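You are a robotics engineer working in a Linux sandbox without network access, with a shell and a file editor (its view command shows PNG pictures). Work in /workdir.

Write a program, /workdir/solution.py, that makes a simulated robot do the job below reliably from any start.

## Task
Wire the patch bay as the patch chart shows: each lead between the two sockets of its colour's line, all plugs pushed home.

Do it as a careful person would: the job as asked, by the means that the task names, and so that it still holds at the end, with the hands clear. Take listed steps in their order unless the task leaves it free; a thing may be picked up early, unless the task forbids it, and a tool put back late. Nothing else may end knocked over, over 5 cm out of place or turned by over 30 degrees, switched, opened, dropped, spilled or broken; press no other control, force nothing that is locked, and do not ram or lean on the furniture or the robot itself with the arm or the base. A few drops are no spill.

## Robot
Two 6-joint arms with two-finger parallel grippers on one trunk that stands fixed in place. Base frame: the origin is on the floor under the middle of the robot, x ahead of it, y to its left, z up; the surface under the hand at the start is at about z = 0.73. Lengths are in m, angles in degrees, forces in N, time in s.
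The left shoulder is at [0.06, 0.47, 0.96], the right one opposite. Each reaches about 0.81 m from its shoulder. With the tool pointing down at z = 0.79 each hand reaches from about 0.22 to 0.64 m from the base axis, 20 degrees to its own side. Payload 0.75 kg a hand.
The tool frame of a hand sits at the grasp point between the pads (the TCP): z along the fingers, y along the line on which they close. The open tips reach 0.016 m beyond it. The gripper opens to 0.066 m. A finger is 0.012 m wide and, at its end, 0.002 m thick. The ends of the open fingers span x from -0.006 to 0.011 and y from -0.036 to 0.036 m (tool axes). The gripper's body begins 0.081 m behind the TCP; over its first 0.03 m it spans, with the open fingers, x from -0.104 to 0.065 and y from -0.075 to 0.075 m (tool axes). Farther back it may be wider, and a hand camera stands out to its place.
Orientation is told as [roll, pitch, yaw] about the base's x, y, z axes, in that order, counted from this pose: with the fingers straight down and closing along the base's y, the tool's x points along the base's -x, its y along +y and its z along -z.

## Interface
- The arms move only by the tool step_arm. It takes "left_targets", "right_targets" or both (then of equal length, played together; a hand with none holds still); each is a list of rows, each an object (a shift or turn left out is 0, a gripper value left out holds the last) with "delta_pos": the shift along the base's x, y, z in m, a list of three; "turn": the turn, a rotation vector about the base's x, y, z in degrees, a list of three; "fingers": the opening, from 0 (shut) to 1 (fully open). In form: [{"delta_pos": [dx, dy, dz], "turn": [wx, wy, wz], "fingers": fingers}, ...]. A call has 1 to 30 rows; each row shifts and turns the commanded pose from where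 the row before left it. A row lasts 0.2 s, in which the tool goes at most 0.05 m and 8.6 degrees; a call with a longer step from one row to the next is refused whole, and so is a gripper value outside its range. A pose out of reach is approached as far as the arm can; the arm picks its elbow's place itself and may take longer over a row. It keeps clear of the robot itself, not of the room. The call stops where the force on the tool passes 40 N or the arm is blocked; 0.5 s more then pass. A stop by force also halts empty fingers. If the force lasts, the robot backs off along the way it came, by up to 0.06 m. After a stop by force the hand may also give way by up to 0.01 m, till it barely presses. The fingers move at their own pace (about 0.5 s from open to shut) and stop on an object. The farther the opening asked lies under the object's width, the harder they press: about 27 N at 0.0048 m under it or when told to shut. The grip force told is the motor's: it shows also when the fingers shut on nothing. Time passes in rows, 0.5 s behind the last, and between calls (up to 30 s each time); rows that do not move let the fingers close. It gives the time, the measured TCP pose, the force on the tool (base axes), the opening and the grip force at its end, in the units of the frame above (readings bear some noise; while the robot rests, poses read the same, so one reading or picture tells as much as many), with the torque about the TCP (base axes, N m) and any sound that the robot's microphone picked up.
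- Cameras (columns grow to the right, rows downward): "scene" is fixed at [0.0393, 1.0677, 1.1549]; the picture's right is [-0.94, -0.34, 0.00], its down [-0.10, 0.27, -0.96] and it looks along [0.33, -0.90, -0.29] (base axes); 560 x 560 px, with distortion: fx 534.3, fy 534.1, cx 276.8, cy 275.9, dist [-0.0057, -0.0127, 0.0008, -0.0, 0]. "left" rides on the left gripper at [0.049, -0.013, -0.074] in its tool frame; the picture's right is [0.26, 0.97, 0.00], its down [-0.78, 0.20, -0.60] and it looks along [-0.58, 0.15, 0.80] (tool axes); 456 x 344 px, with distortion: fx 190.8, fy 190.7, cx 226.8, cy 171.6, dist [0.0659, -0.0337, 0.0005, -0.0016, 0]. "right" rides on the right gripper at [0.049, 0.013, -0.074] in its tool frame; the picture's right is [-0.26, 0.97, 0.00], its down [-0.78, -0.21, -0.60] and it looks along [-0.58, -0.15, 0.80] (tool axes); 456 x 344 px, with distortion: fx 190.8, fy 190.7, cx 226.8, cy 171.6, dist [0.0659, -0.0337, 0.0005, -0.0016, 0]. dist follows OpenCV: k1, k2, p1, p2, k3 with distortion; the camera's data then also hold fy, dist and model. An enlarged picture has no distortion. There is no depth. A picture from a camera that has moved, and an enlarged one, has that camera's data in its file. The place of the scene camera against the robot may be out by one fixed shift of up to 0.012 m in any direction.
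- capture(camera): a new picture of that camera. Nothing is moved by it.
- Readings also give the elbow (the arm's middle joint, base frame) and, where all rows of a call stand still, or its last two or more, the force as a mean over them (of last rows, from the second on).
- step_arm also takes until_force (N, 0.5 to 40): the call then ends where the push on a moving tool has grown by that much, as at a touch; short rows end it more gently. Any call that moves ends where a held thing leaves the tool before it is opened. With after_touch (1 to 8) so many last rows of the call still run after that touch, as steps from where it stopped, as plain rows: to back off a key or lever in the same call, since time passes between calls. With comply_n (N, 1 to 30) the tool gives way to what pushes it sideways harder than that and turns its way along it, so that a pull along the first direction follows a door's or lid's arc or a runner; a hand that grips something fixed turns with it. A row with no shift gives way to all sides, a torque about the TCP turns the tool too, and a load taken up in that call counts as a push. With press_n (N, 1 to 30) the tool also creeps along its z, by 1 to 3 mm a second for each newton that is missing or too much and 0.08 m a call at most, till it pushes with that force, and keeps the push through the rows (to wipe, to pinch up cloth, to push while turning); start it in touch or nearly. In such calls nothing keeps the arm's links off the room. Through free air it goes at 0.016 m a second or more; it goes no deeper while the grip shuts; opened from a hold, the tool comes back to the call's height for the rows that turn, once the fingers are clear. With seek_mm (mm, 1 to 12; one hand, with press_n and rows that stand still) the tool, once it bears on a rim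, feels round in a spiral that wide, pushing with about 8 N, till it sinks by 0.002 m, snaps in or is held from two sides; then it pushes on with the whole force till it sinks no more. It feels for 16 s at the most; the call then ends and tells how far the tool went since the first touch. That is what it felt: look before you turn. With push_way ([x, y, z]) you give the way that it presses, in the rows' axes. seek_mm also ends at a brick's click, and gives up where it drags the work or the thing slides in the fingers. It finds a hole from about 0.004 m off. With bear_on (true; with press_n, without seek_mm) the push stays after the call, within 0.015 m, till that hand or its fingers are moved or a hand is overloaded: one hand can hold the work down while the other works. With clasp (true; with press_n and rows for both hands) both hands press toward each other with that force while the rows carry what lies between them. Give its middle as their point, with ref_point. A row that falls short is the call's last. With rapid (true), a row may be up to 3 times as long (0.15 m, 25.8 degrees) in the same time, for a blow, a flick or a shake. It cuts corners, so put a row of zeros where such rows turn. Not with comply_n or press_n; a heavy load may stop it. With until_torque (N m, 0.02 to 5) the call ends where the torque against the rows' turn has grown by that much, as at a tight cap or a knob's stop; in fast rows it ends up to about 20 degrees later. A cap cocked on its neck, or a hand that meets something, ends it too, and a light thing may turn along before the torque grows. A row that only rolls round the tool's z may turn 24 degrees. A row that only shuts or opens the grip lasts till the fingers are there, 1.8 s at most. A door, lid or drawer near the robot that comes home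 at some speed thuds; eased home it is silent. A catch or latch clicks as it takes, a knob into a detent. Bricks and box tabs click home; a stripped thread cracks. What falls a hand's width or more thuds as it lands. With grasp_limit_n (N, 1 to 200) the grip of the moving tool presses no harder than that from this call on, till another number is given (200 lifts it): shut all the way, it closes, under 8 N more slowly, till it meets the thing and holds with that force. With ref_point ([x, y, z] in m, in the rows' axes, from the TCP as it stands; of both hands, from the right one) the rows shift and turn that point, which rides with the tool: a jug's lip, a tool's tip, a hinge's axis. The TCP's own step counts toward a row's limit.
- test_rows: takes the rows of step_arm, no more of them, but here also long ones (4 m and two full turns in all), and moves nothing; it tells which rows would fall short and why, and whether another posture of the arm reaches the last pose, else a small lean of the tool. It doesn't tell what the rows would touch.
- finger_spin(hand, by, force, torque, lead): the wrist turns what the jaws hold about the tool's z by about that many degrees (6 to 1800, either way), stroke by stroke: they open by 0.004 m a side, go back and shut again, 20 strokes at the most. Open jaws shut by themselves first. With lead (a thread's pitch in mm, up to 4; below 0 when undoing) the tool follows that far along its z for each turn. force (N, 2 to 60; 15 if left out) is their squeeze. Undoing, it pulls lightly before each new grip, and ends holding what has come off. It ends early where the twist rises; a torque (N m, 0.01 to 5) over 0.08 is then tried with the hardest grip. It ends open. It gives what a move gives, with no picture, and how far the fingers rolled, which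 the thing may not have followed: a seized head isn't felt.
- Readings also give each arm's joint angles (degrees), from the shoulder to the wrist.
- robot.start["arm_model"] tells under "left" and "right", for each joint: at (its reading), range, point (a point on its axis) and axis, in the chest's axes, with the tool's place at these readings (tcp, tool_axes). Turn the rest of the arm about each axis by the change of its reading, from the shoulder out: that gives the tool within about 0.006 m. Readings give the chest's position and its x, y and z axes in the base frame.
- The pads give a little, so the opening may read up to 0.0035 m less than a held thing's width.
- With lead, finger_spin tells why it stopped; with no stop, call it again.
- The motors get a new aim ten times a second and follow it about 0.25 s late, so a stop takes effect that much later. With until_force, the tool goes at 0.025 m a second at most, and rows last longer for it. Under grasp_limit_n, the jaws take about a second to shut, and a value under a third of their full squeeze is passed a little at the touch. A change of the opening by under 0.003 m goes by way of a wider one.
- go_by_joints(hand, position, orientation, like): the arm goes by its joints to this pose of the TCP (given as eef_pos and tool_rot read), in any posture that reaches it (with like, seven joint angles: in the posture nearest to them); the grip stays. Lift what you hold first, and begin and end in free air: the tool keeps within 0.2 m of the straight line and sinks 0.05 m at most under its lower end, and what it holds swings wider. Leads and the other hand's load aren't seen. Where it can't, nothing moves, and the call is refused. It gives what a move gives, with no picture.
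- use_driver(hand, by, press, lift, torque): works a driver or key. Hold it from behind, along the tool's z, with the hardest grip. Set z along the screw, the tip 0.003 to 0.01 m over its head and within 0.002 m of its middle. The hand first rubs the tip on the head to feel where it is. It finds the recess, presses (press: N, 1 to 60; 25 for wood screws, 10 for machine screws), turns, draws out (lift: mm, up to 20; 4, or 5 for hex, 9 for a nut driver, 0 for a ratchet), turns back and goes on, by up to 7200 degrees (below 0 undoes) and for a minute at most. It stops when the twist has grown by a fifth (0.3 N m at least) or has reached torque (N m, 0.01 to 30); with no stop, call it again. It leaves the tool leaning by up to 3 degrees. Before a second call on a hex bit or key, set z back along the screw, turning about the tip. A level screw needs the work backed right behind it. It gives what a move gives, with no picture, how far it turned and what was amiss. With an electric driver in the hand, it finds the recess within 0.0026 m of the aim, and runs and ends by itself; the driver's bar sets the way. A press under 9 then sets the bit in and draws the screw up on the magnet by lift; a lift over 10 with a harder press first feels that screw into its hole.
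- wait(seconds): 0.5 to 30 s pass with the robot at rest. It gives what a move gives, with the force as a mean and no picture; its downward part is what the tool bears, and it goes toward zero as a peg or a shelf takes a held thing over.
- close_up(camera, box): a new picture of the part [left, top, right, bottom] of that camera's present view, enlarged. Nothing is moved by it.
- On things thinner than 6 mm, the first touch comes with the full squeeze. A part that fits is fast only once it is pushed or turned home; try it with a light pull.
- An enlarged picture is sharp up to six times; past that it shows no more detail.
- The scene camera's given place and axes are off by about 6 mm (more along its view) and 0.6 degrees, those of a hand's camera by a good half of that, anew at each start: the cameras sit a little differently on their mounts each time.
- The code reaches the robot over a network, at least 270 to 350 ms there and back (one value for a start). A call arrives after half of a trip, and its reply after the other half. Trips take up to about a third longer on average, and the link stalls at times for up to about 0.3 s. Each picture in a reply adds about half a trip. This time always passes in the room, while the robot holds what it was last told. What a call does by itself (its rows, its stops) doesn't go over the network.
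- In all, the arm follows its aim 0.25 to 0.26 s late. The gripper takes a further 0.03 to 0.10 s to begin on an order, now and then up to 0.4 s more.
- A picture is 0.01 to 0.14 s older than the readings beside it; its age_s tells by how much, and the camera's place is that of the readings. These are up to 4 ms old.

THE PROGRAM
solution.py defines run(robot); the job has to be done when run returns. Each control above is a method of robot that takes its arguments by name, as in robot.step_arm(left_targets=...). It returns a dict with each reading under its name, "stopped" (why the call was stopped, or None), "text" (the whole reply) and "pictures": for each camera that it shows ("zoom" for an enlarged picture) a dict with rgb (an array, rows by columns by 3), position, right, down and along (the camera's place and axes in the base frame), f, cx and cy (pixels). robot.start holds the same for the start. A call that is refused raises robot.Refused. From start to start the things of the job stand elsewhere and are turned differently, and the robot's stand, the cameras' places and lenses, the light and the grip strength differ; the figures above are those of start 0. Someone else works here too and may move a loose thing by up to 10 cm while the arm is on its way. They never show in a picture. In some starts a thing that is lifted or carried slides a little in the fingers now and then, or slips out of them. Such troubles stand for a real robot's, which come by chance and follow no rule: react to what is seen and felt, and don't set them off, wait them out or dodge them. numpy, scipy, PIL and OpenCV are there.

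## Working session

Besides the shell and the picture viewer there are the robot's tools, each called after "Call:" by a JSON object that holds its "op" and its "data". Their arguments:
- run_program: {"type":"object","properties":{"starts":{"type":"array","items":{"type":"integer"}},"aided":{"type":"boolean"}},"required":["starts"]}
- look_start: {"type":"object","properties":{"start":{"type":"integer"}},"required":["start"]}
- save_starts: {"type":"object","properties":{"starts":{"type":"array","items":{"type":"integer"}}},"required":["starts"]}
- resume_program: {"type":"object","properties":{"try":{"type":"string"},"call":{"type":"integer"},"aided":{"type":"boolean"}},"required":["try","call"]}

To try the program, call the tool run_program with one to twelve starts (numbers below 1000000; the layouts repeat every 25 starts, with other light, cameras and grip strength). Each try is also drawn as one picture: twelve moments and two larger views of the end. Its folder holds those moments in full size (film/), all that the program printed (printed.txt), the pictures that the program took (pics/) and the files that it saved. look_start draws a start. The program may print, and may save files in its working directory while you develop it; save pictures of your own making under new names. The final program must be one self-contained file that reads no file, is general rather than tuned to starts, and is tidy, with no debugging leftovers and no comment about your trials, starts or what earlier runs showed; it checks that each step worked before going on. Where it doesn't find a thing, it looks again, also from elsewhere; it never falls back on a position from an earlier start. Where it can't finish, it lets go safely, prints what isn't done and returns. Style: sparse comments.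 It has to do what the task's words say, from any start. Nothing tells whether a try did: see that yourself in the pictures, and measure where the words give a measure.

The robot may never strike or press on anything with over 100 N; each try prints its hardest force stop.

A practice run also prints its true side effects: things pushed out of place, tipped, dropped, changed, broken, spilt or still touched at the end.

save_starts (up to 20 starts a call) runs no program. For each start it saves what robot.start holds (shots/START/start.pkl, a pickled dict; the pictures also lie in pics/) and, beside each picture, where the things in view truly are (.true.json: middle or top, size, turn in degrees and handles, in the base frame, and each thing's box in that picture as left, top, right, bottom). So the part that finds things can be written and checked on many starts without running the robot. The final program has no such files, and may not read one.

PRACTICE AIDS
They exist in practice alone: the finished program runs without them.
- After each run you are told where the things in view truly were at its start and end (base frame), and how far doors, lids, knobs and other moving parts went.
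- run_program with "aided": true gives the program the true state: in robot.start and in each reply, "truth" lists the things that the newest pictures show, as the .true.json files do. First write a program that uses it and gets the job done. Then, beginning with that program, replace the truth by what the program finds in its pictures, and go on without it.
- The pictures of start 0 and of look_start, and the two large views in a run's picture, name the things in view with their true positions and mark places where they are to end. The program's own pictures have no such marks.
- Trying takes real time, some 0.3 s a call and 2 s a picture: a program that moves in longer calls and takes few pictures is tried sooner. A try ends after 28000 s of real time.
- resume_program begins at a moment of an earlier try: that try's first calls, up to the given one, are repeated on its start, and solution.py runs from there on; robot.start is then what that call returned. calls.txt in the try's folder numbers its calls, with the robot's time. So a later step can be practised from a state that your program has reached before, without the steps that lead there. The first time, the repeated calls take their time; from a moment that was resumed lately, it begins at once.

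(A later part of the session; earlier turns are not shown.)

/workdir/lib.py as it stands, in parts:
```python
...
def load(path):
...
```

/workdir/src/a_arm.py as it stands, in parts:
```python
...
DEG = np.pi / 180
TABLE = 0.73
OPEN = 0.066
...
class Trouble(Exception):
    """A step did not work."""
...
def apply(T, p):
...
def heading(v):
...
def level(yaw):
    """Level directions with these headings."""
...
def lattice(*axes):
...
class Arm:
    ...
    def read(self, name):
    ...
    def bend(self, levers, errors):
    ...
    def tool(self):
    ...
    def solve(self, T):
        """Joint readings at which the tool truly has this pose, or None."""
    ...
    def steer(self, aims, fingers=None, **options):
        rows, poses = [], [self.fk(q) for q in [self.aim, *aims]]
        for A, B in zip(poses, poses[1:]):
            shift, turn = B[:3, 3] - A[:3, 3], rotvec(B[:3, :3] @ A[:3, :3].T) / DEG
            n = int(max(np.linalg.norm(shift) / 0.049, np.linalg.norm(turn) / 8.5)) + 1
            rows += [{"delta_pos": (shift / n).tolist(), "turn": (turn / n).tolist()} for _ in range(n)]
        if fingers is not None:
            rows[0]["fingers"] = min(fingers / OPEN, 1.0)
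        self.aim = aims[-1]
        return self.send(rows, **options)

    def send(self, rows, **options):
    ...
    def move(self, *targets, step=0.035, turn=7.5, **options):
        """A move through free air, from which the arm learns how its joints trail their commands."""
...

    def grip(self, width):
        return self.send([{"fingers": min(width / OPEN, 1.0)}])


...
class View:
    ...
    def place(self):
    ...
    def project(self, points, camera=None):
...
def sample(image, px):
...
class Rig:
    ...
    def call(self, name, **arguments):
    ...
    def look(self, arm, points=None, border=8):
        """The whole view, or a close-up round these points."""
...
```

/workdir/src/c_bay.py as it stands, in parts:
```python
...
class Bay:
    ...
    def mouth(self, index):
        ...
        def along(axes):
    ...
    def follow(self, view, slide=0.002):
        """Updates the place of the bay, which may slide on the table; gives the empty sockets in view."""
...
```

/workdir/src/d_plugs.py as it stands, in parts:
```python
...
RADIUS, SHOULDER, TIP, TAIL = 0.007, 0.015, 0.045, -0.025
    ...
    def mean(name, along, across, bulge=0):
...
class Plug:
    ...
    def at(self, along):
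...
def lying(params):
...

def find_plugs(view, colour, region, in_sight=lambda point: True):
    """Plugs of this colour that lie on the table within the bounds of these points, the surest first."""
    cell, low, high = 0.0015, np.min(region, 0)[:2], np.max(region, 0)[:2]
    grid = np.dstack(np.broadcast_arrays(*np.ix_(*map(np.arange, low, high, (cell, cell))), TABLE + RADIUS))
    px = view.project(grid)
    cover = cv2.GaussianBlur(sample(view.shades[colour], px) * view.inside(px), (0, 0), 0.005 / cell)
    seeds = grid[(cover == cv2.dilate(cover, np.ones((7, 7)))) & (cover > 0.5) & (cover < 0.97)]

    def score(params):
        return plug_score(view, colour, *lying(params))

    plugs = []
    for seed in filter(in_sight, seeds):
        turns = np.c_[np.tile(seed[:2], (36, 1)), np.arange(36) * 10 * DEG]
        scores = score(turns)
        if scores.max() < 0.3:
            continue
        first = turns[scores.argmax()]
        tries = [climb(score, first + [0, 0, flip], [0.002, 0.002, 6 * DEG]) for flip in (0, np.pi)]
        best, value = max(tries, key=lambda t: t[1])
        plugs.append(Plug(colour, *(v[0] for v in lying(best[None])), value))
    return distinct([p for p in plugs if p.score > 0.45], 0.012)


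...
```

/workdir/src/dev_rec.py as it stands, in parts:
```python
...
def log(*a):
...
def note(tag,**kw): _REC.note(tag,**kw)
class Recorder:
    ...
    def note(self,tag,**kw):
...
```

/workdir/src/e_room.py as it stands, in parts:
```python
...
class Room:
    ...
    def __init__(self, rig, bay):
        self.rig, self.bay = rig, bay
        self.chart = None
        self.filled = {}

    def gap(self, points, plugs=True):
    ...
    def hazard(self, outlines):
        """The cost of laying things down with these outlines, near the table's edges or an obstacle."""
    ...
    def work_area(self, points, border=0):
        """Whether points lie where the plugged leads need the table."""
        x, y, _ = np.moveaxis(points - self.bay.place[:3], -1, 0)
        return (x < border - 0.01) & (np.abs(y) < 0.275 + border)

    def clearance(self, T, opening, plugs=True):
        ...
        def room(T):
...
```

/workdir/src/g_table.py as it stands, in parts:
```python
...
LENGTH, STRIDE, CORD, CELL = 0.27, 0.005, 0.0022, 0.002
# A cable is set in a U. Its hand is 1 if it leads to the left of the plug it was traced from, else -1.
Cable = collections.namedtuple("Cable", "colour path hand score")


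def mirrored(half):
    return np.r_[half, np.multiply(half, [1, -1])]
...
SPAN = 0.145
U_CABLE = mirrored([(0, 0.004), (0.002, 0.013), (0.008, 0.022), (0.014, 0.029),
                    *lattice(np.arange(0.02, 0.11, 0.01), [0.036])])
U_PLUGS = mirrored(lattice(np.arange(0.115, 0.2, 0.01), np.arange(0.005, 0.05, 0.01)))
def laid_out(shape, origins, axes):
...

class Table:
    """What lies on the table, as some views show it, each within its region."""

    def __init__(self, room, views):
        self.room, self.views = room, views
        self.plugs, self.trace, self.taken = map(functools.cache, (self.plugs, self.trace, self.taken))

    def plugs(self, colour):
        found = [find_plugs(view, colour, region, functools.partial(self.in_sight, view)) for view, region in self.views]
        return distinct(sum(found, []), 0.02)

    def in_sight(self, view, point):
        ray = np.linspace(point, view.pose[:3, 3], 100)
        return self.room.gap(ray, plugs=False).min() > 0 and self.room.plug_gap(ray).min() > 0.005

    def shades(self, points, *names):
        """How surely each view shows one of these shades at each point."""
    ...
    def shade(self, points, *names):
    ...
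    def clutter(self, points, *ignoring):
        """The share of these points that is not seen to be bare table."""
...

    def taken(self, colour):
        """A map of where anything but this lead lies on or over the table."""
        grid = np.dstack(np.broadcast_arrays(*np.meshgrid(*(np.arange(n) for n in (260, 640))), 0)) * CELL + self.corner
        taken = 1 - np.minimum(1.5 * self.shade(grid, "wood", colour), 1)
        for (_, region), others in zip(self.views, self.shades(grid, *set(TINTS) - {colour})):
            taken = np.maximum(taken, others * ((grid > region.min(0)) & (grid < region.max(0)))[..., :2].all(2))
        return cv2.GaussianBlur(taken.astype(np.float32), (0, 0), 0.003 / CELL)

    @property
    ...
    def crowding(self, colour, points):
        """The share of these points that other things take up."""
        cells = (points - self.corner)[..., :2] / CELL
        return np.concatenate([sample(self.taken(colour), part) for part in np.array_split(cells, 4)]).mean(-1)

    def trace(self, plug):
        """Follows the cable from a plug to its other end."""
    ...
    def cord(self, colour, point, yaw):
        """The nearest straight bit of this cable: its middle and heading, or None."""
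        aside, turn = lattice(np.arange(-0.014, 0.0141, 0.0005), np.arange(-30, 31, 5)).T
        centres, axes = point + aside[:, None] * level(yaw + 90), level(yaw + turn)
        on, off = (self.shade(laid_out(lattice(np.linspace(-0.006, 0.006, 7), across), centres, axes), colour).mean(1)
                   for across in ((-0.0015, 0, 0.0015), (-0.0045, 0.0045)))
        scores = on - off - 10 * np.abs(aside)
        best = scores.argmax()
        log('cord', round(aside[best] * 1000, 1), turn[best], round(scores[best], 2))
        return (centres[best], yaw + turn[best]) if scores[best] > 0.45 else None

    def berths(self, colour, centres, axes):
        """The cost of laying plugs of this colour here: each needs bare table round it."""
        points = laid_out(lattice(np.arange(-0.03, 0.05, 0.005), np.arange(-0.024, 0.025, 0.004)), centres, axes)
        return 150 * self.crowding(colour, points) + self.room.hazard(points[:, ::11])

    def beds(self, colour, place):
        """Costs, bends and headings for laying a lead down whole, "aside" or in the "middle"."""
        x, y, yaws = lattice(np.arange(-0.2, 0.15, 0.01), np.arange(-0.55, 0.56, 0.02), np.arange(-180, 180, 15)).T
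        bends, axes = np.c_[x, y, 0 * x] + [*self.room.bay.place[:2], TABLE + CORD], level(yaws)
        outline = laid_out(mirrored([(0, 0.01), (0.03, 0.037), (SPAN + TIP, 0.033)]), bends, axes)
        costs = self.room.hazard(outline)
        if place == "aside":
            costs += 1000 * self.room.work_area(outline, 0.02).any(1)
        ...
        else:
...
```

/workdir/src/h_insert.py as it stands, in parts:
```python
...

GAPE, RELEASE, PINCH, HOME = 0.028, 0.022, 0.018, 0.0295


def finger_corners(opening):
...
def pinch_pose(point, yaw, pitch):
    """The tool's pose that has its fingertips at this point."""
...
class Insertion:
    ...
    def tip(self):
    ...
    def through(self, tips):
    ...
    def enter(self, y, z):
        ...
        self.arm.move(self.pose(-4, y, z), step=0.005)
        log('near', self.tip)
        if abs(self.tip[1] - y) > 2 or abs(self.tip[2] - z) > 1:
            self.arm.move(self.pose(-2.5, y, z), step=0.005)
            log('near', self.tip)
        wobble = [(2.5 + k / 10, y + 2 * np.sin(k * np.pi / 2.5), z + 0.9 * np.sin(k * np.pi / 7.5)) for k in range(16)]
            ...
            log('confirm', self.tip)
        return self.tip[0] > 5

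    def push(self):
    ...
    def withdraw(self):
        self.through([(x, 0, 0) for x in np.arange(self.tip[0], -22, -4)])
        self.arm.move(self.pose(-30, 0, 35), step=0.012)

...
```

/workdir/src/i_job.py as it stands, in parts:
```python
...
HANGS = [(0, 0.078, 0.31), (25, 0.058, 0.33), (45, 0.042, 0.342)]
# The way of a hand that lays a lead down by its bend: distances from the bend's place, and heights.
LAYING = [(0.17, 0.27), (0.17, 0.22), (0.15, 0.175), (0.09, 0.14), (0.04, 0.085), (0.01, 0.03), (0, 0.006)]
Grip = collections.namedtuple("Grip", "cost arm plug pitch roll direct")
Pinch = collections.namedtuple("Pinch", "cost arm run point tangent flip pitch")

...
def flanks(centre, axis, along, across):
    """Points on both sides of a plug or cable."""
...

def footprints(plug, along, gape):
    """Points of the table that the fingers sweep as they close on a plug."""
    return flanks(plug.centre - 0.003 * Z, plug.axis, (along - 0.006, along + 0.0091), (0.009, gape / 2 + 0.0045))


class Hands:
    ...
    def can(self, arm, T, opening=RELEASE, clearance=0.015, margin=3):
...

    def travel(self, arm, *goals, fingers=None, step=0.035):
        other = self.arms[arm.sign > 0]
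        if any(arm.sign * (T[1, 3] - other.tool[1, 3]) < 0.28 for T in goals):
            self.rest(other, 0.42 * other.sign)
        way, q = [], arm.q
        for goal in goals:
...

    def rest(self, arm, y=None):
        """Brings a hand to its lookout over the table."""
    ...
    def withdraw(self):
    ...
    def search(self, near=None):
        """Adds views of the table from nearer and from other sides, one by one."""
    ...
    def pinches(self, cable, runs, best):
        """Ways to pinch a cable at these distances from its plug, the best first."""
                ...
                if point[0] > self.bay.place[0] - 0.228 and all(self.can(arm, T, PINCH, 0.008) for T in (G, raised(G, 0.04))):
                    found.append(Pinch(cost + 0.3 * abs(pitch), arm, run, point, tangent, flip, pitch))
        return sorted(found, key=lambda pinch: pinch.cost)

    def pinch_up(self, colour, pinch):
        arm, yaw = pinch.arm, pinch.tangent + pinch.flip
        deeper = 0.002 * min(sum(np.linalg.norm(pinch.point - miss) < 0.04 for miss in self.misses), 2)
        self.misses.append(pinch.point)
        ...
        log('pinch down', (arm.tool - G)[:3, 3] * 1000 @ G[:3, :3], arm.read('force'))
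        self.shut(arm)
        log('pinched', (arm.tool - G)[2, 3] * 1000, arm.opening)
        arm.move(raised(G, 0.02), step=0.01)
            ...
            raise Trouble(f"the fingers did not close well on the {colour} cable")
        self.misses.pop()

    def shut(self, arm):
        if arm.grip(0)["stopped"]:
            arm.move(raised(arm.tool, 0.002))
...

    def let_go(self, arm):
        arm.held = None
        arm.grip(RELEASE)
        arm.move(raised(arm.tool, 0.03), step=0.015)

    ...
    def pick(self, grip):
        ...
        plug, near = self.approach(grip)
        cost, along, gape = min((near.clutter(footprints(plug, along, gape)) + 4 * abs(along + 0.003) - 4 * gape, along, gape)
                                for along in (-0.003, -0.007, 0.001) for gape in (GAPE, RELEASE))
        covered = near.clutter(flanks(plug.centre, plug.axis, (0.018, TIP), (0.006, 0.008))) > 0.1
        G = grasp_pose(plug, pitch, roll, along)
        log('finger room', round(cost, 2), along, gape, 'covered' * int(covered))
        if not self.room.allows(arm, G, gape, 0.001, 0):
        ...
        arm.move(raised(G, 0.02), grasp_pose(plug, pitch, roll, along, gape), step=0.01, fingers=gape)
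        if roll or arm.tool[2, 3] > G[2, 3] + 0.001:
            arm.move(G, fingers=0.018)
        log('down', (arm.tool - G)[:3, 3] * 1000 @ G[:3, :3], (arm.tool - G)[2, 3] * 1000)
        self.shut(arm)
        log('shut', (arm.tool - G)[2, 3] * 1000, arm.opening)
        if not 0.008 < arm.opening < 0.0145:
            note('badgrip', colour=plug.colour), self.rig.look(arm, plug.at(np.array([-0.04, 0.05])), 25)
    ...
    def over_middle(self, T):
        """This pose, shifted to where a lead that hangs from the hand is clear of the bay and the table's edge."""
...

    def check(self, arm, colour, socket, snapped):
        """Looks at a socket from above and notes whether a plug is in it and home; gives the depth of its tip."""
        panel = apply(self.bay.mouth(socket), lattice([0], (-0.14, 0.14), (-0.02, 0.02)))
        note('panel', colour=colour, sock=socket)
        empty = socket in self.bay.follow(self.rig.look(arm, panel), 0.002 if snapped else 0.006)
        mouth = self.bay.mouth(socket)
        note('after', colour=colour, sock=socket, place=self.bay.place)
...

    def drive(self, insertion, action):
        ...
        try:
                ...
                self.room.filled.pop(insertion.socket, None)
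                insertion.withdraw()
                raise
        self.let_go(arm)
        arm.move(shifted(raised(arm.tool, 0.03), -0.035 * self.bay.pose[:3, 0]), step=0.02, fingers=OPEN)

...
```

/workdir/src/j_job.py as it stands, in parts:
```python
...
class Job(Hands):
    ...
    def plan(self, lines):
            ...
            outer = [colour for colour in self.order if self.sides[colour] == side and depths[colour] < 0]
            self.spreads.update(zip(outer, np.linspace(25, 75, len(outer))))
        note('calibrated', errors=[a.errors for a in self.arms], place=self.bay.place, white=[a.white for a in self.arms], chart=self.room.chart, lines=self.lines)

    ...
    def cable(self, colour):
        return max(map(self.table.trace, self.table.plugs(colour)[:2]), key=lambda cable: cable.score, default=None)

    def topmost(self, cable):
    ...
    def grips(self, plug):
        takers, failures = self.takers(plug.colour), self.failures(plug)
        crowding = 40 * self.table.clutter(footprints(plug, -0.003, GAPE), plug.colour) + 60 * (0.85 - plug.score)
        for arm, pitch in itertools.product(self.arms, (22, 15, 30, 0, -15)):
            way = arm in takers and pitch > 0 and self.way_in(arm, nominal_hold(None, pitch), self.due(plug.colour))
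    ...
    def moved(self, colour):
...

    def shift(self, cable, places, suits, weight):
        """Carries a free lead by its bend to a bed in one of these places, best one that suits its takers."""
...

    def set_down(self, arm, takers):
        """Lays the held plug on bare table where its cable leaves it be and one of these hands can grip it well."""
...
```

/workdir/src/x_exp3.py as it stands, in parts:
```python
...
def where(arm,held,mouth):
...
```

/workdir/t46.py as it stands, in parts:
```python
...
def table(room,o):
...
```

```bash
cd /workdir; grep -B4 -A4 -E "hover.* -1[78][0-9]\.[0-9] " runs/014_*/log.txt | cut -c1-220; python3 - <<'E'
from lib import *
for d in sorted(glob.glob('runs/01[1-4]_start*')):
    try:
        with open(d+'/rec.pkl','rb') as f:
            while True:
                e=pickle.load(f)
                if e[0]=='note' and e[1]=='calibrated': print(d,e[2]['place'][:2].round(3),round(e[2]['place'][3]*57.3,1)); break
    except Exception as ex: pass
E
ls shots/0/pics; ls runs/014_start2
```

```text
runs/014_start10/log.txt-[585 t=1171.7] follow [ 6  8  9 11 14 13] [-0.417 -0.446  0.   ] 0.18066007939183237
runs/014_start10/log.txt-[586 t=1171.7] seated green [-15.5   0. ] 0.98 0.81
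runs/014_start10/log.txt-[591 t=1175.7] plugs white [(array([-0.095, -0.133]), 125, 0.71)]
runs/014_start10/log.txt-[591 t=1175.7] ===== white 13 right 23 15 -10
runs/014_start10/log.txt:[593 t=1184.0] hover [-1.5  0.5  0. ] -178.5 0.85
runs/014_start10/log.txt-[595 t=1190.5] hover [ 1.5 -4.5  0. ] -2.0 0.83
runs/014_start10/log.txt-[595 t=1190.5] triangulated [-0.317  1.767  3.   ] -2.5 0.8
runs/014_start10/log.txt-[595 t=1190.5] finger room -0.07 -0.003 0.028 
runs/014_start10/log.txt-[597 t=1194.7] down [-0.54  -0.993  0.174] 0.14466414941238792
--
runs/014_start2/log.txt-[569 t=1207.4] follow [ 6 14 13 11  9] [ 0.397 -0.276  0.   ] -0.12400550022128563
runs/014_start2/log.txt-[570 t=1207.4] seated green [-13.   -0.5] 0.94 0.88
runs/014_start2/log.txt-[576 t=1214.0] plugs white [(array([-0.128, -0.126]), 118, 0.8)]
runs/014_start2/log.txt-[576 t=1214.0] ===== white 13 right 3 22 0
runs/014_start2/log.txt:[578 t=1222.1] hover [-0.25  4.75  0.  ] -180.8 0.86
runs/014_start2/log.txt-[580 t=1228.6] hover [ 0.5 -4.   0. ] 1.5 0.75
runs/014_start2/log.txt-[580 t=1228.6] triangulated [-0.271  1.145  1.5  ] -2.5 0.79
runs/014_start2/log.txt-[580 t=1228.6] finger room -0.11 -0.003 0.028 
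runs/014_start2/log.txt-[581 t=1231.4] down [ 0.153  0.614 -1.052] 0.9183950954738673
runs/011_start0 [0.454 0.067] 0.1
runs/011_start13 [0.488 0.005] 2.6
runs/011_start2 [ 0.492 -0.093] 0.8
runs/011_start20 [0.475 0.013] -3.3
runs/011_start4 [0.494 0.065] -1.8
runs/011_start9 [ 0.483 -0.047] -0.4
runs/012_start0 [0.454 0.068] 0.1
runs/012_start13 [0.488 0.005] 2.6
runs/012_start2 [ 0.492 -0.092] 0.8
runs/012_start9 [ 0.483 -0.048] -0.5
runs/014_start0 [0.455 0.068] 0.1
runs/014_start1 [ 0.486 -0.003] 2.7
runs/014_start10 [0.438 0.009] -0.4
runs/014_start13 [0.488 0.005] 2.6
runs/014_start14 [0.424 0.062] -3.7
runs/014_start16 [ 0.447 -0.036] 0.3
runs/014_start2 [ 0.492 -0.093] 0.9
runs/014_start20 [0.475 0.013] -3.4
runs/014_start4 [0.494 0.065] -1.8
runs/014_start6 [0.483 0.001] 0.6
runs/014_start8 [ 0.451 -0.039] 1.4
runs/014_start9 [ 0.483 -0.048] -0.5
000_left.json
000_left.png
000_left.true.json
000_right.json
000_right.png
000_right.true.json
000_scene.json
000_scene.png
000_scene.true.json
calls.txt
film
film.png
log.txt
pics
printed.txt
rec.pkl
solution.py
```

```bash
cd /workdir; python3 - <<'E'
import glob,re,numpy as np
rows=[]
for f in sorted(glob.glob('runs/014_*/log.txt')):
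    L=open(f).read().split('\n')
    for i,l in enumerate(L):
        if 'pinch down' in l:
            a=re.findall(r'\[([^\[\]]*)\]',l)[1:]; lag=[float(x) for x in a[0].split()]; F=[float(x) for x in a[1].split()]
            nxt=' '.join(L[i+1:i+5]); m=re.search(r'pinched (\S+) (\S+)',nxt); u=re.search(r'pinch up (\S+)',nxt)
            if m and u: rows.append((-lag[2],F[2],float(m[1]),1000*float(m[2]),1000*float(u[1]),'stopped' in nxt,lag[1]))
R=np.array(rows); np.set_printoptions(precision=1,suppress=True,linewidth=200)
R=R[np.argsort(R[:,0])]
print(len(R)); print(R[:14]); print(R[len(R)//2-3:len(R)//2+3]); print(R[-12:]); print('bad',R[(R[:,4]<0.8)|(R[:,4]>5.5)])
print(np.polyfit(R[:,0],R[:,1],1), np.percentile(R[:,0],[10,50,90]), np.percentile(R[:,1],[10,50,90]))
E
grep -h "covered" runs/014_*/log.txt | grep -v finger | awk '{print $4,$5,$6}' | sort | uniq -c
```

```text
131
[[-1.2  3.2 -1.5  2.9  2.9  0.   1.2]
 [-0.6  6.6 -0.5  3.   3.   0.  -0.4]
 [-0.5  5.8 -0.4  2.9  2.9  0.   1.3]
 [-0.4  2.9 -0.8  3.1  3.1  0.   0. ]
 [-0.3  5.6 -0.3  2.7  2.7  0.   0.9]
 [-0.2 17.  -0.1  2.5  2.5  0.   0.6]
 [-0.   6.4 -0.1  2.9  2.9  0.   0.2]
 [-0.   4.4 -0.2  3.1  3.1  0.   0.5]
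 [-0.  10.8 -0.2  2.8  2.8  0.  -0.3]
 [ 0.   8.3  0.   2.8  2.8  0.   1.9]
 [ 0.   3.9 -0.1  3.3  3.3  0.  -0.5]
 [ 0.1  6.6  0.2  2.9  2.9  0.   0.2]
 [ 0.1  9.8  0.1  3.5  3.1  0.  -1.9]
 [ 0.1  7.   0.3  0.   0.   0.   0.4]]
[[ 1.6  6.5  1.9  2.9  2.9  0.  -0.6]
 [ 1.6  4.   1.2  2.8  2.8  0.  -1.5]
 [ 1.6 12.7  1.6  2.9  2.9  0.  -0.5]
 [ 1.7 10.   1.7  2.8  2.8  0.   0.9]
 [ 1.7  7.3  1.6  2.8  2.7  0.  -0.6]
 [ 1.7  5.5  1.8  3.3  3.3  0.  -0.3]]
[[ 3.7  9.9  3.8  2.5  2.5  0.   0.8]
 [ 3.8 10.3  3.7  2.5  2.5  0.  -1.8]
 [ 3.9 15.6  4.6  2.9  2.9  1.  -3. ]
 [ 4.   9.4  3.4  3.7  3.2  0.  -0.3]
 [ 4.  20.2  4.3  3.3  3.3  0.  -1.2]
 [ 4.2 11.6  4.7  3.1  3.1  0.  -1. ]
 [ 4.7 12.3  4.1  2.5  2.6  0.  -0.5]
 [ 5.2 15.   9.9  2.3  1.7  0.  -0.9]
 [ 5.2  4.4  5.6  3.5  3.2  0.  -1.8]
 [ 5.8  7.8  6.5  4.5  3.   0.   2.2]
 [ 6.2 10.1  2.9  0.   0.   0.   0.8]
 [ 9.6 13.4  3.5  0.   0.   0.  -6.6]]
bad [[ 0.1  7.   0.3  0.   0.   0.   0.4]
 [ 2.7  5.5  3.2  5.8  5.8  0.   2.5]
 [ 3.  11.5  3.8  0.   0.   0.   2.1]
 [ 6.2 10.1  2.9  0.   0.   0.   0.8]
 [ 9.6 13.4  3.5  0.   0.   0.  -6.6]]
[1.4 8.1] [0.1 1.7 3.4] [ 4.4  9.8 18.2]
      1 blue by white
      1 green by red
      2 green by white
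      7 red by green
      2 red by orange
      1 red by white
      2 white by blue
      1 white by green
      1 white by orange
      1 yellow by blue
```

```bash
cd /workdir; for s in 0 8 16 9 20 10; do echo "== $s"; tail -2 runs/014_start$s/log.txt | cut -c1-150; ls -la --time-style=full-iso runs/014_start$s/log.txt | awk '{print $7}'; cat runs/014_start$s/printed.txt 2>/dev/null | tail -3; done; free -m
```

```text
== 0
[536 t=1267.6] push 12 [28.859  0.66  -0.384]
[537 t=1270.1] unloaded [28.897  0.235  0.187]
01:43:01.645534593
== 8
[557 t=1322.1] ===== white 13 right 1 22 0
[559 t=1333.5] hover [0.  1.5 0. ] 1.5 0.82
01:43:08.177534818
== 16
[312 t=681.5] push 12 [29.261 -0.763  1.126]
[313 t=683.1] unloaded [28.859  0.155  1.335]
01:17:20.237481469
== 9
IndexError: list index out of range

01:34:58.861517954
    self.aim = aims[-1]
               ~~~~^^^^
IndexError: list index out of range
== 20
[776 t=1567.3] seated orange [-15.5   0.5] 0.98 0.72
[781 t=1571.6] HOME [0, 1, 2, 3, 4, 5, 7, 8, 9, 10, 11, 12, 13, 15] setbacks {'orange': 0, 'yellow': 0, 'blue': 0, 'purple': 0, 'red': 0, 'white': 0, 
02:00:40.361571081
home 14
== 10
[1030 t=1919.3] seated purple [-12.5  -3. ] 0.12 0.0
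[1036 t=1924.2] HOME [0, 1, 2, 3, 4, 5, 7, 8, 9, 10, 12, 13, 15] setbacks {'orange': 0, 'yellow': 0, 'blue': 6.0, 'purple': 0, 'red': 0, 'white': 0, '
02:17:06.589605071
home 13
               total        used        free      shared  buff/cache   available
Mem:            3987         363        3484          13         369        3623
Swap:              0           0           0
```

```bash
cd /workdir; cp -r src old/src_014; python3 - <<'E'
import re
def sub(path,old,new,n=1):
    s=open(path).read(); assert s.count(old)>=1,(path,old[:60]); assert n!=1 or s.count(old)==1,(path,old[:60],s.count(old)); open(path,'w').write(s.replace(old,new))
# ---- arm
sub('src/a_arm.py','''    def grip(self, width):
        return self.send([{"fingers": min(width / OPEN, 1.0)}])''','''    def grip(self, width, limit=200):
        return self.send([{"fingers": min(width / OPEN, 1.0)}], grasp_limit_n=limit)''')
# ---- plugs
sub('src/d_plugs.py','''def find_plugs(view''','''def trailing(view, plug):
    """How well a cable shows behind a plug, farther out than a pin would reach."""
    ways = level(heading(-plug.axis) + np.arange(-40, 41, 4))
    points = plug.at(-0.03) + np.multiply.outer(np.arange(0.02, 0.036, 0.003), ways)
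    return sample(view.shades[plug.colour], view.project(points)).mean(0).max()


def find_plugs(view''')
sub('src/d_plugs.py','''        best, value = max(tries, key=lambda t: t[1])
        plugs.append(Plug(colour, *(v[0] for v in lying(best[None])), value))
''','''        both = [Plug(colour, *(v[0] for v in lying(best[None])), value) for best, value in tries]
        plugs.append(max(both, key=lambda plug: plug.score + 0.25 * trailing(view, plug)))
''')
# ---- room
sub('src/e_room.py','''        self.chart = None
        self.filled = {}
''','''        self.chart, self.filled, self.spare_side = None, {}, 0
''')
sub('src/e_room.py','''        """Whether points lie where the plugged leads need the table."""
        x, y, _ = np.moveaxis(points - self.bay.place[:3], -1, 0)
        return (x < border - 0.01) & (np.abs(y) < 0.275 + border)
''','''        """How urgently the plugged leads need the table at these points, from 0 to 1."""
        x, y, _ = np.moveaxis(points - self.bay.place[:3], -1, 0)
        inside = (x < border - 0.01) & (np.abs(y) < 0.275 + border)
        return inside * np.where(self.spare_side * y > 0.1 + border, 0.04, 1)
''')
# ---- table
sub('src/g_table.py','''Cable = collections.namedtuple("Cable", "colour path hand score")
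''','''Cable = collections.namedtuple("Cable", "colour path hand score")
# A place for a whole lead, which is either dragged or lifted there.
Bed = collections.namedtuple("Bed", "cost bend yaw dragged")
''')
sub('src/g_table.py','''class Table:
    """What lies on the table, as some views show it, each within its region."""

    def __init__(self, room, views):
        self.room, self.views = room, views
        self.plugs, self.trace, self.taken = map(functools.cache, (self.plugs, self.trace, self.taken))

    def plugs(''','''def dragged(cable, bends, share=1.0):
    """A lead's bend and heading after this share of a straight pull of its bend to these places."""
    start = cable.path[len(cable.path) // 2]
    back = heading((start - bends).T)
    skew = heading(cable.path[[0, -1]].mean(0) - start) - back
    fading = np.exp(-share * np.linalg.norm(bends - start, axis=-1) / SPAN)
    return start + share * (bends - start), back + 2 * np.arctan(fading * np.tan(skew * DEG / 2)) / DEG


def remembered(method):
    def recall(self, key):
        if (method, key) not in self.known:
            self.known[method, key] = method(self, key)
        return self.known[method, key]
    return recall


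class Table:
    """What lies on the table, as some views show it, each within its region."""

    def __init__(self, room, views):
        self.room, self.views, self.known = room, views, {}

    @remembered
    def plugs(''')
sub('src/g_table.py','''    def taken(self, colour):
        """A map of where anything but this lead lies on or over the table."""''','''    @remembered
    def taken(self, colour):
        """A map of where the other leads lie; what is hidden counts a little."""''')
sub('src/g_table.py','''        taken = 1 - np.minimum(1.5 * self.shade(grid, "wood", colour), 1)
''','''        taken = 0.25 * (1 - np.minimum(1.5 * self.shade(grid, "wood", colour), 1))
''')
sub('src/g_table.py','''        return cv2.GaussianBlur(taken.astype(np.float32), (0, 0), 0.003 / CELL)
''','''        return cv2.blur(cv2.dilate(cv2.blur(taken.astype(np.float32), (2, 2)), np.ones((4, 4))), (3, 3))
''')
sub('src/g_table.py','''        """The share of these points that other things take up."""
        cells = (points - self.corner)[..., :2] / CELL
        return np.concatenate([sample(self.taken(colour), part) for part in np.array_split(cells, 4)]).mean(-1)

    def trace(''','''        """How much other leads are in the way of each set of points."""
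        cells = np.array_split((points - self.corner)[..., :2] / CELL, len(points) // 9000 + 1)
        taken = np.concatenate([sample(self.taken(colour), part) for part in cells])
        return taken.mean(1) + 0.4 * np.maximum(taken.max(1) - 0.25, 0)

    @remembered
    def trace(''')
sub('src/g_table.py','''lattice(np.arange(-0.014, 0.0141, 0.0005), np.arange(-30, 31, 5)).T''','''lattice(np.arange(-0.018, 0.0181, 0.0005), np.arange(-45, 46, 5)).T''')
sub('src/g_table.py','''        scores = on - off - 10 * np.abs(aside)
''','''        scores = on - off - 10 * np.abs(aside) - 0.002 * np.abs(turn)
''')
sub('src/g_table.py','''        return 150 * self.crowding(colour, points) + self.room.hazard(points[:, ::11])
''','''        return 80 * self.crowding(colour, points) + self.room.hazard(points[:, ::11])
''')
s=open('src/g_table.py').read(); i=s.index('    def beds(self')
s=s[:i]+'''    def overlap(self, colour, bends, yaws):
        """The cost of the other leads under a whole lead that lies so."""
        return sum(weight * self.crowding(colour, laid_out(shape, bends, level(yaws)))
                   for weight, shape in ((120, U_PLUGS), (60, U_CABLE)))

    def beds(self, cable, place):
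        """Beds for a lead: "aside", in the "middle", or where it can be "dragged" aside."""
        turns = [0] if place == "dragged" else np.arange(-180, 180, 15)
        x, y, yaws = lattice(np.arange(-0.2, 0.15, 0.01), np.arange(-0.55, 0.56, 0.02), turns).T
        bends, costs = np.c_[x, y, 0 * x] + [*self.room.bay.place[:2], TABLE + CORD], 25.0
        if place == "dragged":
            (start, first), (_, yaws) = dragged(cable, bends, 0), dragged(cable, bends)
            costs = 1000.0 * (((start - bends) * level(first)).sum(1) < 0.015 + np.linalg.norm(start - bends, axis=1) / 2)
        axes = level(yaws)
        outline = laid_out(mirrored([(0, 0.01), (0.03, 0.037), (SPAN + TIP, 0.033)]), bends, axes)
        costs += self.room.hazard(outline)
        if place == "middle":
            costs += 1000 * (np.abs(bends[:, 1] + SPAN * axes[:, 1]) > 0.16)
            costs += 400 * np.maximum(-0.13 - x - SPAN * axes[:, 0], 0)
        else:
            costs += 1000 * self.room.work_area(outline, 0.02).max(1)
            # Lanes side by side leave room for further leads.
            costs += 200 * np.abs((x + 0.205) % 0.09 - 0.045) + 80 * np.abs(axes[:, 0])
            costs += 15 * (axes[:, 1] * y > 0) + 60 * np.maximum(x, 0) + 20 * np.abs(np.abs(y) - 0.5)
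        bends, yaws, costs = (v[costs < 1000] for v in (bends, yaws, costs))
        if len(bends):
            costs += self.overlap(cable.colour, bends, yaws)
            if place == "dragged":
                costs += sum(self.overlap(cable.colour, *dragged(cable, bends, share)) for share in (0.4, 0.7)) / 4
        return [Bed(*bed, place == "dragged") for bed in zip(costs, bends, yaws)]
'''
open('src/g_table.py','w').write(s)
# ---- insertion
sub('src/h_insert.py','''GAPE, RELEASE, PINCH, HOME = 0.028, 0.022, 0.018, 0.0295''','''GAPE, RELEASE, PINCH, HOME = 0.028, 0.022, 0.018, 0.0295
# A cable is carried with so light a squeeze that it slips out rather than pull the bay along.
CABLE_SQUEEZE = 4''')
sub('src/h_insert.py','''            log('near', self.tip)
        wobble''','''            log('near', self.tip)
        if np.hypot(*self.tip[1:]) > 7:
            raise Trouble("the plug is held back")
        wobble''')
sub('src/h_insert.py','''        return self.tip[0] > 5
''','''        return self.tip[0] > 5 and np.hypot(*self.tip[1:]) < 4
''')
sub('src/h_insert.py','''        self.through([(x, 0, 0) for x in np.arange(self.tip[0], -22, -4)])
''','''        if self.tip[0] > -22:
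            self.through([(x, 0, 0) for x in np.arange(self.tip[0], -22, -4)])
''')
E
grep -h " near \| confirm " runs/014_*/log.txt | python3 -c "
import sys,re,numpy as np
R={'near':[],'confirm':[]}
for l in sys.stdin:
    v=[float(x) for x in l[l.rindex('[')+1:l.rindex(']')].split()]; R['near' if 'near' in l else 'confirm'].append(np.hypot(v[1],v[2]))
for k,v in R.items(): print(k,len(v),np.sort(v)[-12:].round(1))"
```

```text
near 237 [ 4.4  4.5  4.6  5.7  5.9  6.6  6.7  7.   7.3  9.4 11.2 16.3]
confirm 147 [1.7 1.8 1.8 1.9 2.  2.2 2.3 2.3 2.4 3.  3.  6.9]
```

```bash
cd /workdir; python3 - <<'E'
import glob,re,numpy as np
for f in sorted(glob.glob('runs/014_*/log.txt')):
    L=open(f).read().split('\n')
    for i,l in enumerate(L):
        if '] near ' in l:
            v=[float(x) for x in l[l.rindex('[')+1:l.rindex(']')].split()]
            if np.hypot(v[1],v[2])>4.5: print(f[5:17],' | '.join(re.sub(r'\s+',' ',x[x.index(']')+1:])[:32] for x in L[i:i+5] if ']' in x))
E
```

```text
014_start1/l  near [-1.158 0.821 4.549] |  poke [ 3.28 -0.078 -0.202] |  confirm [ 7.283 -0.074 -0.182] |  push 0 [10.026 -0.083 -0.292] |  push 0 [11.707 -0.093 -0.753]
014_start1/l  near [-4.287 3.595 5.634] |  near [-3.411 -1.177 -0.344] |  poke [-1.229 -2.517 -8.63 ] |  again [ 1.245 -0.516 0.217] |  again [2.058 0.286 0.362]
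014_start1/l  near [-3.543 -4.593 4.681] |  near [-0.834 -2.168 2.914] |  poke [ 1.238 -0.751 -1.185] |  again [ 1.494 -0.877 -1.359] |  again [ 4.58 0.26 -1.016]
014_start10/  near [-21.553 -9.464 -5.919] |  near [ -9.177 -15.903 3.567] |  poke [16.557 -4.893 5.917] |  confirm [16.912 -5.593 4.012] |  push 0 [20.343 -5.75 -3.748]
014_start10/  near [ -9.177 -15.903 3.567] |  poke [16.557 -4.893 5.917] |  confirm [16.912 -5.593 4.012] |  push 0 [20.343 -5.75 -3.748] |  push 0 [21.69 -5.338 -5.949]
014_start2/l  near [-3.103 -0.535 5.894] |  near [-2.114 0.033 -0.792] |  poke [ 2.104 -0.015 -4.595] |  again [ 1.942 0.674 -2.767] |  again [ 1.218 0.983 -1.215]
014_start2/l  near [-3.165 -0.438 7.282] |  near [-2.515 -0.477 0.554] |  poke [ 3.23 0.032 -1.773] |  confirm [ 7.854 -0.041 -1.402] |  push 0 [ 9.905 -0.294 -1.726]
014_start2/l  near [-4.024 -1.318 6.923] |  near [-0.425 -0.396 4.365] |  poke [-0.17 1.764 -7.253] |  again [ 0.041 2.855 -3.784] |  again [0.726 0.112 1.869]
014_start2/l  near [-1.281 -3.662 8.617] |  near [-1.837 -0.02 0.068] |  poke [ 2.439 -0.516 0.276] |  again [3.374 0.294 0.853] |  confirm [7.111 0.331 0.432]
014_start6/l  near [-3.432 0.917 5.62 ] |  near [-3.292 0.82 0.355] |  poke [ 2.987 0.238 -0.866] |  confirm [ 6.538 0.168 -0.969] |  push 0 [ 7.764 0.481 -1.706]
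```

```bash
cd /workdir; python3 - <<'E'
def sub(path,old,new,n=1):
    s=open(path).read(); assert s.count(old)==1,(path,old[:60],s.count(old)); open(path,'w').write(s.replace(old,new))
I='src/i_job.py'; J='src/j_job.py'
sub(I,'''# The way of a hand that lays a lead down by its bend: distances from the bend's place, and heights.
LAYING = [(0.17, 0.27), (0.17, 0.22), (0.15, 0.175), (0.09, 0.14), (0.04, 0.085), (0.01, 0.03), (0, 0.006)]
''','''# The way of a hand that lifts a lead by its bend: shares of the way to its plugs, and heights.
LIFTING = [(0, 0.02), (0.3, 0.1), (1, 0.2), (1.3, 0.29)]
# The way of a hand that lays a lead down by its bend: distances from the bend's place, and heights.
LAYING = [(0.17, 0.27), (0.17, 0.22), (0.15, 0.175), (0.09, 0.14), (0.04, 0.085), (0.01, 0.03), (0, 0.006)]
''')
sub(I,'''def footprints(plug, along, gape):
    """Points of the table that the fingers sweep as they close on a plug."""
    return flanks(plug.centre - 0.003 * Z, plug.axis, (along - 0.006, along + 0.0091), (0.009, gape / 2 + 0.0045))
''','''def footprints(plug, along, inner, outer):
    """Points of the table within the fingers' width, at these distances from a plug's axis."""
    return flanks(plug.centre - 0.003 * Z, plug.axis, (along - 0.006, along + 0.0091), (inner, outer))


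def hindrance(table, plug, along, gape):
    """The cost of what the fingers would enclose with a plug, or land on beside it."""
    edge = gape / 2 + 0.0005
    enclosed, underfoot = (table.clutter(footprints(plug, along, *span), plug.colour)
                           for span in ((0.0075, edge), (edge, edge + 0.004)))
    return 150 * (edge - 0.0075) * enclosed + 0.35 * underfoot + 4 * abs(along + 0.003) - 6 * gape
''')
sub(I,'''    def travel(self, arm''','''    def flows(self, arm, poses):
        """Whether a hand that pinches a cable can go through these poses without swinging round."""
        last = None
        for T in poses:
            q = arm.solve(T)
            if not self.can(arm, T, PINCH, 0.008) or last is not None and np.abs(q - last).max() > 75 * DEG:
                return False
            last = q
        return True

    def travel(self, arm''')
sub(I,'''        self.shut(arm)
        log('pinched\'''','''        if arm.read("force")[2] > 15:
            arm.send([{"delta_pos": [0, 0, 0.002]}])
        self.shut(arm)
        log('pinched\'''')
sub(I,'''        self.misses.pop()
''','''        self.misses.pop()
        arm.grip(0, CABLE_SQUEEZE)
        log('fused', arm.opening, arm.read('finger_force'))
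''')
sub(I,'''        arm.held = None
        arm.grip(RELEASE)
''','''        log('let go', arm.opening, arm.read('finger_force'))
        arm.held = None
        arm.grip(RELEASE)
''')
sub(I,'''        cost, along, gape = min((near.clutter(footprints(plug, along, gape)) + 4 * abs(along + 0.003) - 4 * gape, along, gape)
                                for along in (-0.003, -0.007, 0.001) for gape in (GAPE, RELEASE))
''','''        along, gape = min(itertools.product((-0.003, -0.007, 0.001), (GAPE, RELEASE, PINCH)),
                          key=lambda option: hindrance(near, plug, *option))
''')
sub(I,'''log('finger room', round(cost, 2),''','''log('finger room', round(hindrance(near, plug, along, gape), 2),''')
sub(I,'''        if roll or arm.tool[2, 3] > G[2, 3] + 0.001:
            arm.move(G, fingers=0.018)
''','''        if roll or arm.tool[2, 3] > G[2, 3] + 0.001:
            arm.move(G, fingers=PINCH)
''')
sub(I,'''arm.opening < 0.0145:''','''arm.opening < 0.0134:''')
sub(I,'''    def check(self, arm, colour, socket, snapped):
        """Looks at a socket from above and notes whether a plug is in it and home; gives the depth of its tip."""
        panel = apply(self.bay.mouth(socket), lattice([0], (-0.14, 0.14), (-0.02, 0.02)))
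        note('panel', colour=colour, sock=socket)
        empty = socket in self.bay.follow(self.rig.look(arm, panel), 0.002 if snapped else 0.006)
''','''    def survey(self, arm, socket, slide):
        """Looks at the panel round a socket to see how far the bay has slid; gives the empty sockets."""
        panel = apply(self.bay.mouth(socket), lattice([0], (-0.14, 0.14), (-0.02, 0.02)))
        note('panel', sock=socket)
        return self.bay.follow(self.rig.look(arm, panel), slide)

    def check(self, arm, colour, socket, snapped):
        """Looks at a socket from above and notes whether a plug is in it and home; gives the depth of its tip."""
        empty = socket in self.survey(arm, socket, 0.002 if snapped else 0.006)
''')
sub(I,'''                insertion.withdraw()
''','''                insertion.withdraw()
                self.survey(arm, insertion.socket, 0.008)
''')
# ---- job
sub(J,'''np.linspace(25, 75, len(outer))''','''52 + 12.5 * len(outer) * np.linspace(-1, 1, len(outer))''')
sub(J,'''        return max(map(self.table.trace, self.table.plugs(colour)[:2]), key=lambda cable: cable.score, default=None)
''','''        cables = [cable for cable in map(self.table.trace, self.table.plugs(colour)[:2]) if cable.score > 0.4]
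        return max(cables, key=lambda cable: cable.score, default=None)
''')
sub(J,'''        crowding = 40 * self.table.clutter(footprints(plug, -0.003, GAPE), plug.colour) + 60 * (0.85 - plug.score)
''','''        crowding = 40 * self.table.clutter(footprints(plug, -0.003, 0.009, 0.0185), plug.colour) + 60 * (0.85 - plug.score)
''')
s=open(J).read(); i=s.index('    def shift(self'); j=s.index('    def set_down(self')
s=s[:i]+'''    def across(self, takers, y):
        return all(arm.sign * y < -0.2 for arm in takers)

    def lifting(self, pinch, cable):
        """The poses that lift a pinched lead till it hangs free, or None."""
        slack = cable.path[[0, -1]].mean(0) - pinch.point
        way = [pinch_pose(pinch.point + share * slack + z * Z, pinch.yaw, pinch.pitch) for share, z in LIFTING]
        way = [T for T in way[:-1] if self.can(pinch.arm, T, PINCH, 0.008)] + [self.over_middle(way[-1])]
        return way if abs(pinch.run - LENGTH / 2) < 0.035 and self.flows(pinch.arm, way) else None

    def laying(self, pinch, cable, bed):
        """The poses that bring a pinched lead to a bed, or None."""
        turn = -90 * np.sign((cable.path[[0, -1]].mean(0) - pinch.point) @ level(pinch.yaw + 90))
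        if bed.dragged:
            stages = [(pinch.point, pinch.yaw - turn, 0.018), (bed.bend, bed.yaw, 0.006)]
            stages[1:1] = [(*dragged(cable, bed.bend, share), 0.018) for share in (0.25, 0.5, 0.75, 0.95)]
        else:
            stages = [(bed.bend + distance * level(bed.yaw), bed.yaw, z) for distance, z in LAYING]
        way = [pinch_pose(point + z * Z, yaw + turn, pinch.pitch) for point, yaw, z in stages]
        if not bed.dragged:
            way.insert(0, self.over_middle(way[0]))
        return way if self.flows(pinch.arm, way[::-1]) else None

    def shift(self, cable, places=("dragged", "aside"), suits=None, weight=25):
        """Moves a free lead by its bend to a bed in one of these places, best one that suits its takers."""
        colour, takers, suits = cable.colour, self.takers(cable.colour), suits or self.is_ready
        beds = sorted(sum((self.table.beds(cable, place) for place in places), []), key=lambda bed: bed.cost)
        penalty = functools.cache(lambda k: weight * (not suits(colour, takers, beds[k].bend, beds[k].yaw))
                                  + 60 * self.across(takers, beds[k].bend[1]))
        least, best, tried = 280, None, set()
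        for pinch in self.pinches(cable, LENGTH / 2 + np.arange(-0.07, 0.071, 0.01), LENGTH / 2):
            kind = pinch.arm, pinch.flip, pinch.pitch
            if kind in tried:
                continue
            tried.add(kind)
            up = self.lifting(pinch, cable)
            for k, bed in enumerate(beds):
                cost = pinch.cost + bed.cost
                if cost >= least:
                    break
                if (up or bed.dragged) and pinch.arm.sign * bed.bend[1] > -0.12 and cost + penalty(k) < least:
                    down = self.laying(pinch, cable, bed)
                    if down:
                        least, best = cost + penalty(k), (pinch, bed, up, down)
        if best is None:
            raise Trouble(f"the {colour} lead cannot be moved")
        pinch, bed, up, down = best
        log('=====', colour, 'drag' if bed.dragged else 'lift', places[-1], pinch.arm.side, round(pinch.cost), pinch.flip, pinch.pitch, round(bed.cost), round(least - bed.cost - pinch.cost), (bed.bend - self.bay.place[:3])[:2], round(bed.yaw))
        note('shift', colour=colour, path=cable.path, bend=bed.bend, yaw=bed.yaw)
        self.pinch_up(colour, pinch)
        if not bed.dragged:
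            self.travel(pinch.arm, *up[1:], *down[:2], step=0.025)
            self.rig.call("wait", seconds=1.5)
        self.lay(pinch.arm, down[1 if bed.dragged else 2:])
        self.moved(colour)

    def tug(self, colour):
        """Draws a plugged lead by its cable onto the open table."""
        anchor, side = self.anchor(colour), self.sides[colour]
        for pinch in self.pinches(self.table.trace(anchor), np.arange(0.13, 0.245, 0.01), 0.22)[:40]:
            radius = min(0.68 * pinch.run, np.linalg.norm(pinch.point - anchor.at(TAIL)) + 0.03)
            for bearing, turn in itertools.product((125, 145), (80, 110, 50, 140)):
                spot = np.r_[(anchor.at(TAIL) + radius * level(side * bearing))[:2], TABLE + 0.008]
                turn = (side * turn + pinch.flip - pinch.yaw + 180) % 360 - 180
                way = [pinch_pose(pinch.point + share * (spot - pinch.point) + z * Z, pinch.yaw + share * turn, pinch.pitch)
                       for share, z in ((0, 0.02), (0.15, 0.06), (0.5, 0.07), (0.9, 0.06), (1, 0))]
                if self.flows(pinch.arm, way):
                    log('=====', colour, 'tug', pinch.arm.side, round(pinch.cost), pinch.run, pinch.flip, pinch.pitch, bearing, turn)
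                    self.pinch_up(colour, pinch)
                    self.lay(pinch.arm, way[1:])
                    return self.moved(colour)
        raise Trouble(f"the {colour} lead is out of reach")

'''+s[j:]
open(J,'w').write(s)
sub(I,'''Pinch = collections.namedtuple("Pinch", "cost arm run point tangent flip pitch")''','''Pinch = collections.namedtuple("Pinch", "cost arm run point yaw flip pitch")''')
sub(I,'''arm, run, point, tangent, flip, pitch))''','''arm, run, point, tangent + flip, flip, pitch))''')
sub(I,'''        arm, yaw = pinch.arm, pinch.tangent + pinch.flip
''','''        arm, yaw = pinch.arm, pinch.yaw
''')
sub(I,'''    def shut(self, arm):''','''    def lay(self, arm, way):
        """Takes a pinched cable along this way and lets go of it at the end."""
        self.make_way(arm, way)
        if arm.move(*way[:-1], step=0.022)["stopped"]:
            raise Trouble(f"the {arm.side} hand was stopped with a cable")
        arm.move(way[-1], step=0.012)
        self.let_go(arm)

    def shut(self, arm):''')
sub(I,'''    def travel(self, arm, *goals, fingers=None, step=0.035):
        other = self.arms[arm.sign > 0]
        if any(arm.sign * (T[1, 3] - other.tool[1, 3]) < 0.28 for T in goals):
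            self.rest(other, 0.42 * other.sign)
''','''    def make_way(self, arm, goals):
        other = self.arms[arm.sign > 0]
        if any(arm.sign * (T[1, 3] - other.tool[1, 3]) < 0.28 for T in goals):
            self.rest(other, 0.42 * other.sign)

    def travel(self, arm, *goals, fingers=None, step=0.035):
        self.make_way(arm, goals)
''')
E
grep -n "def set_down" -A32 src/j_job.py | head -5
```

```text
201:    def set_down(self, arm, takers):
202-        """Lays the held plug on bare table where its cable leaves it be and one of these hands can grip it well."""
203-        colour, now = arm.held.colour, arm.held.moved(arm.tool)
204-        x, y, yaws = lattice(np.arange(-0.19, -0.05, 0.01), np.arange(-0.45, 0.46, 0.01), np.arange(-180, 180, 15)).T
205-        centres, axes = np.c_[x, y, 0 * x] + [*self.bay.place[:2], TABLE + RADIUS], level(yaws)
```

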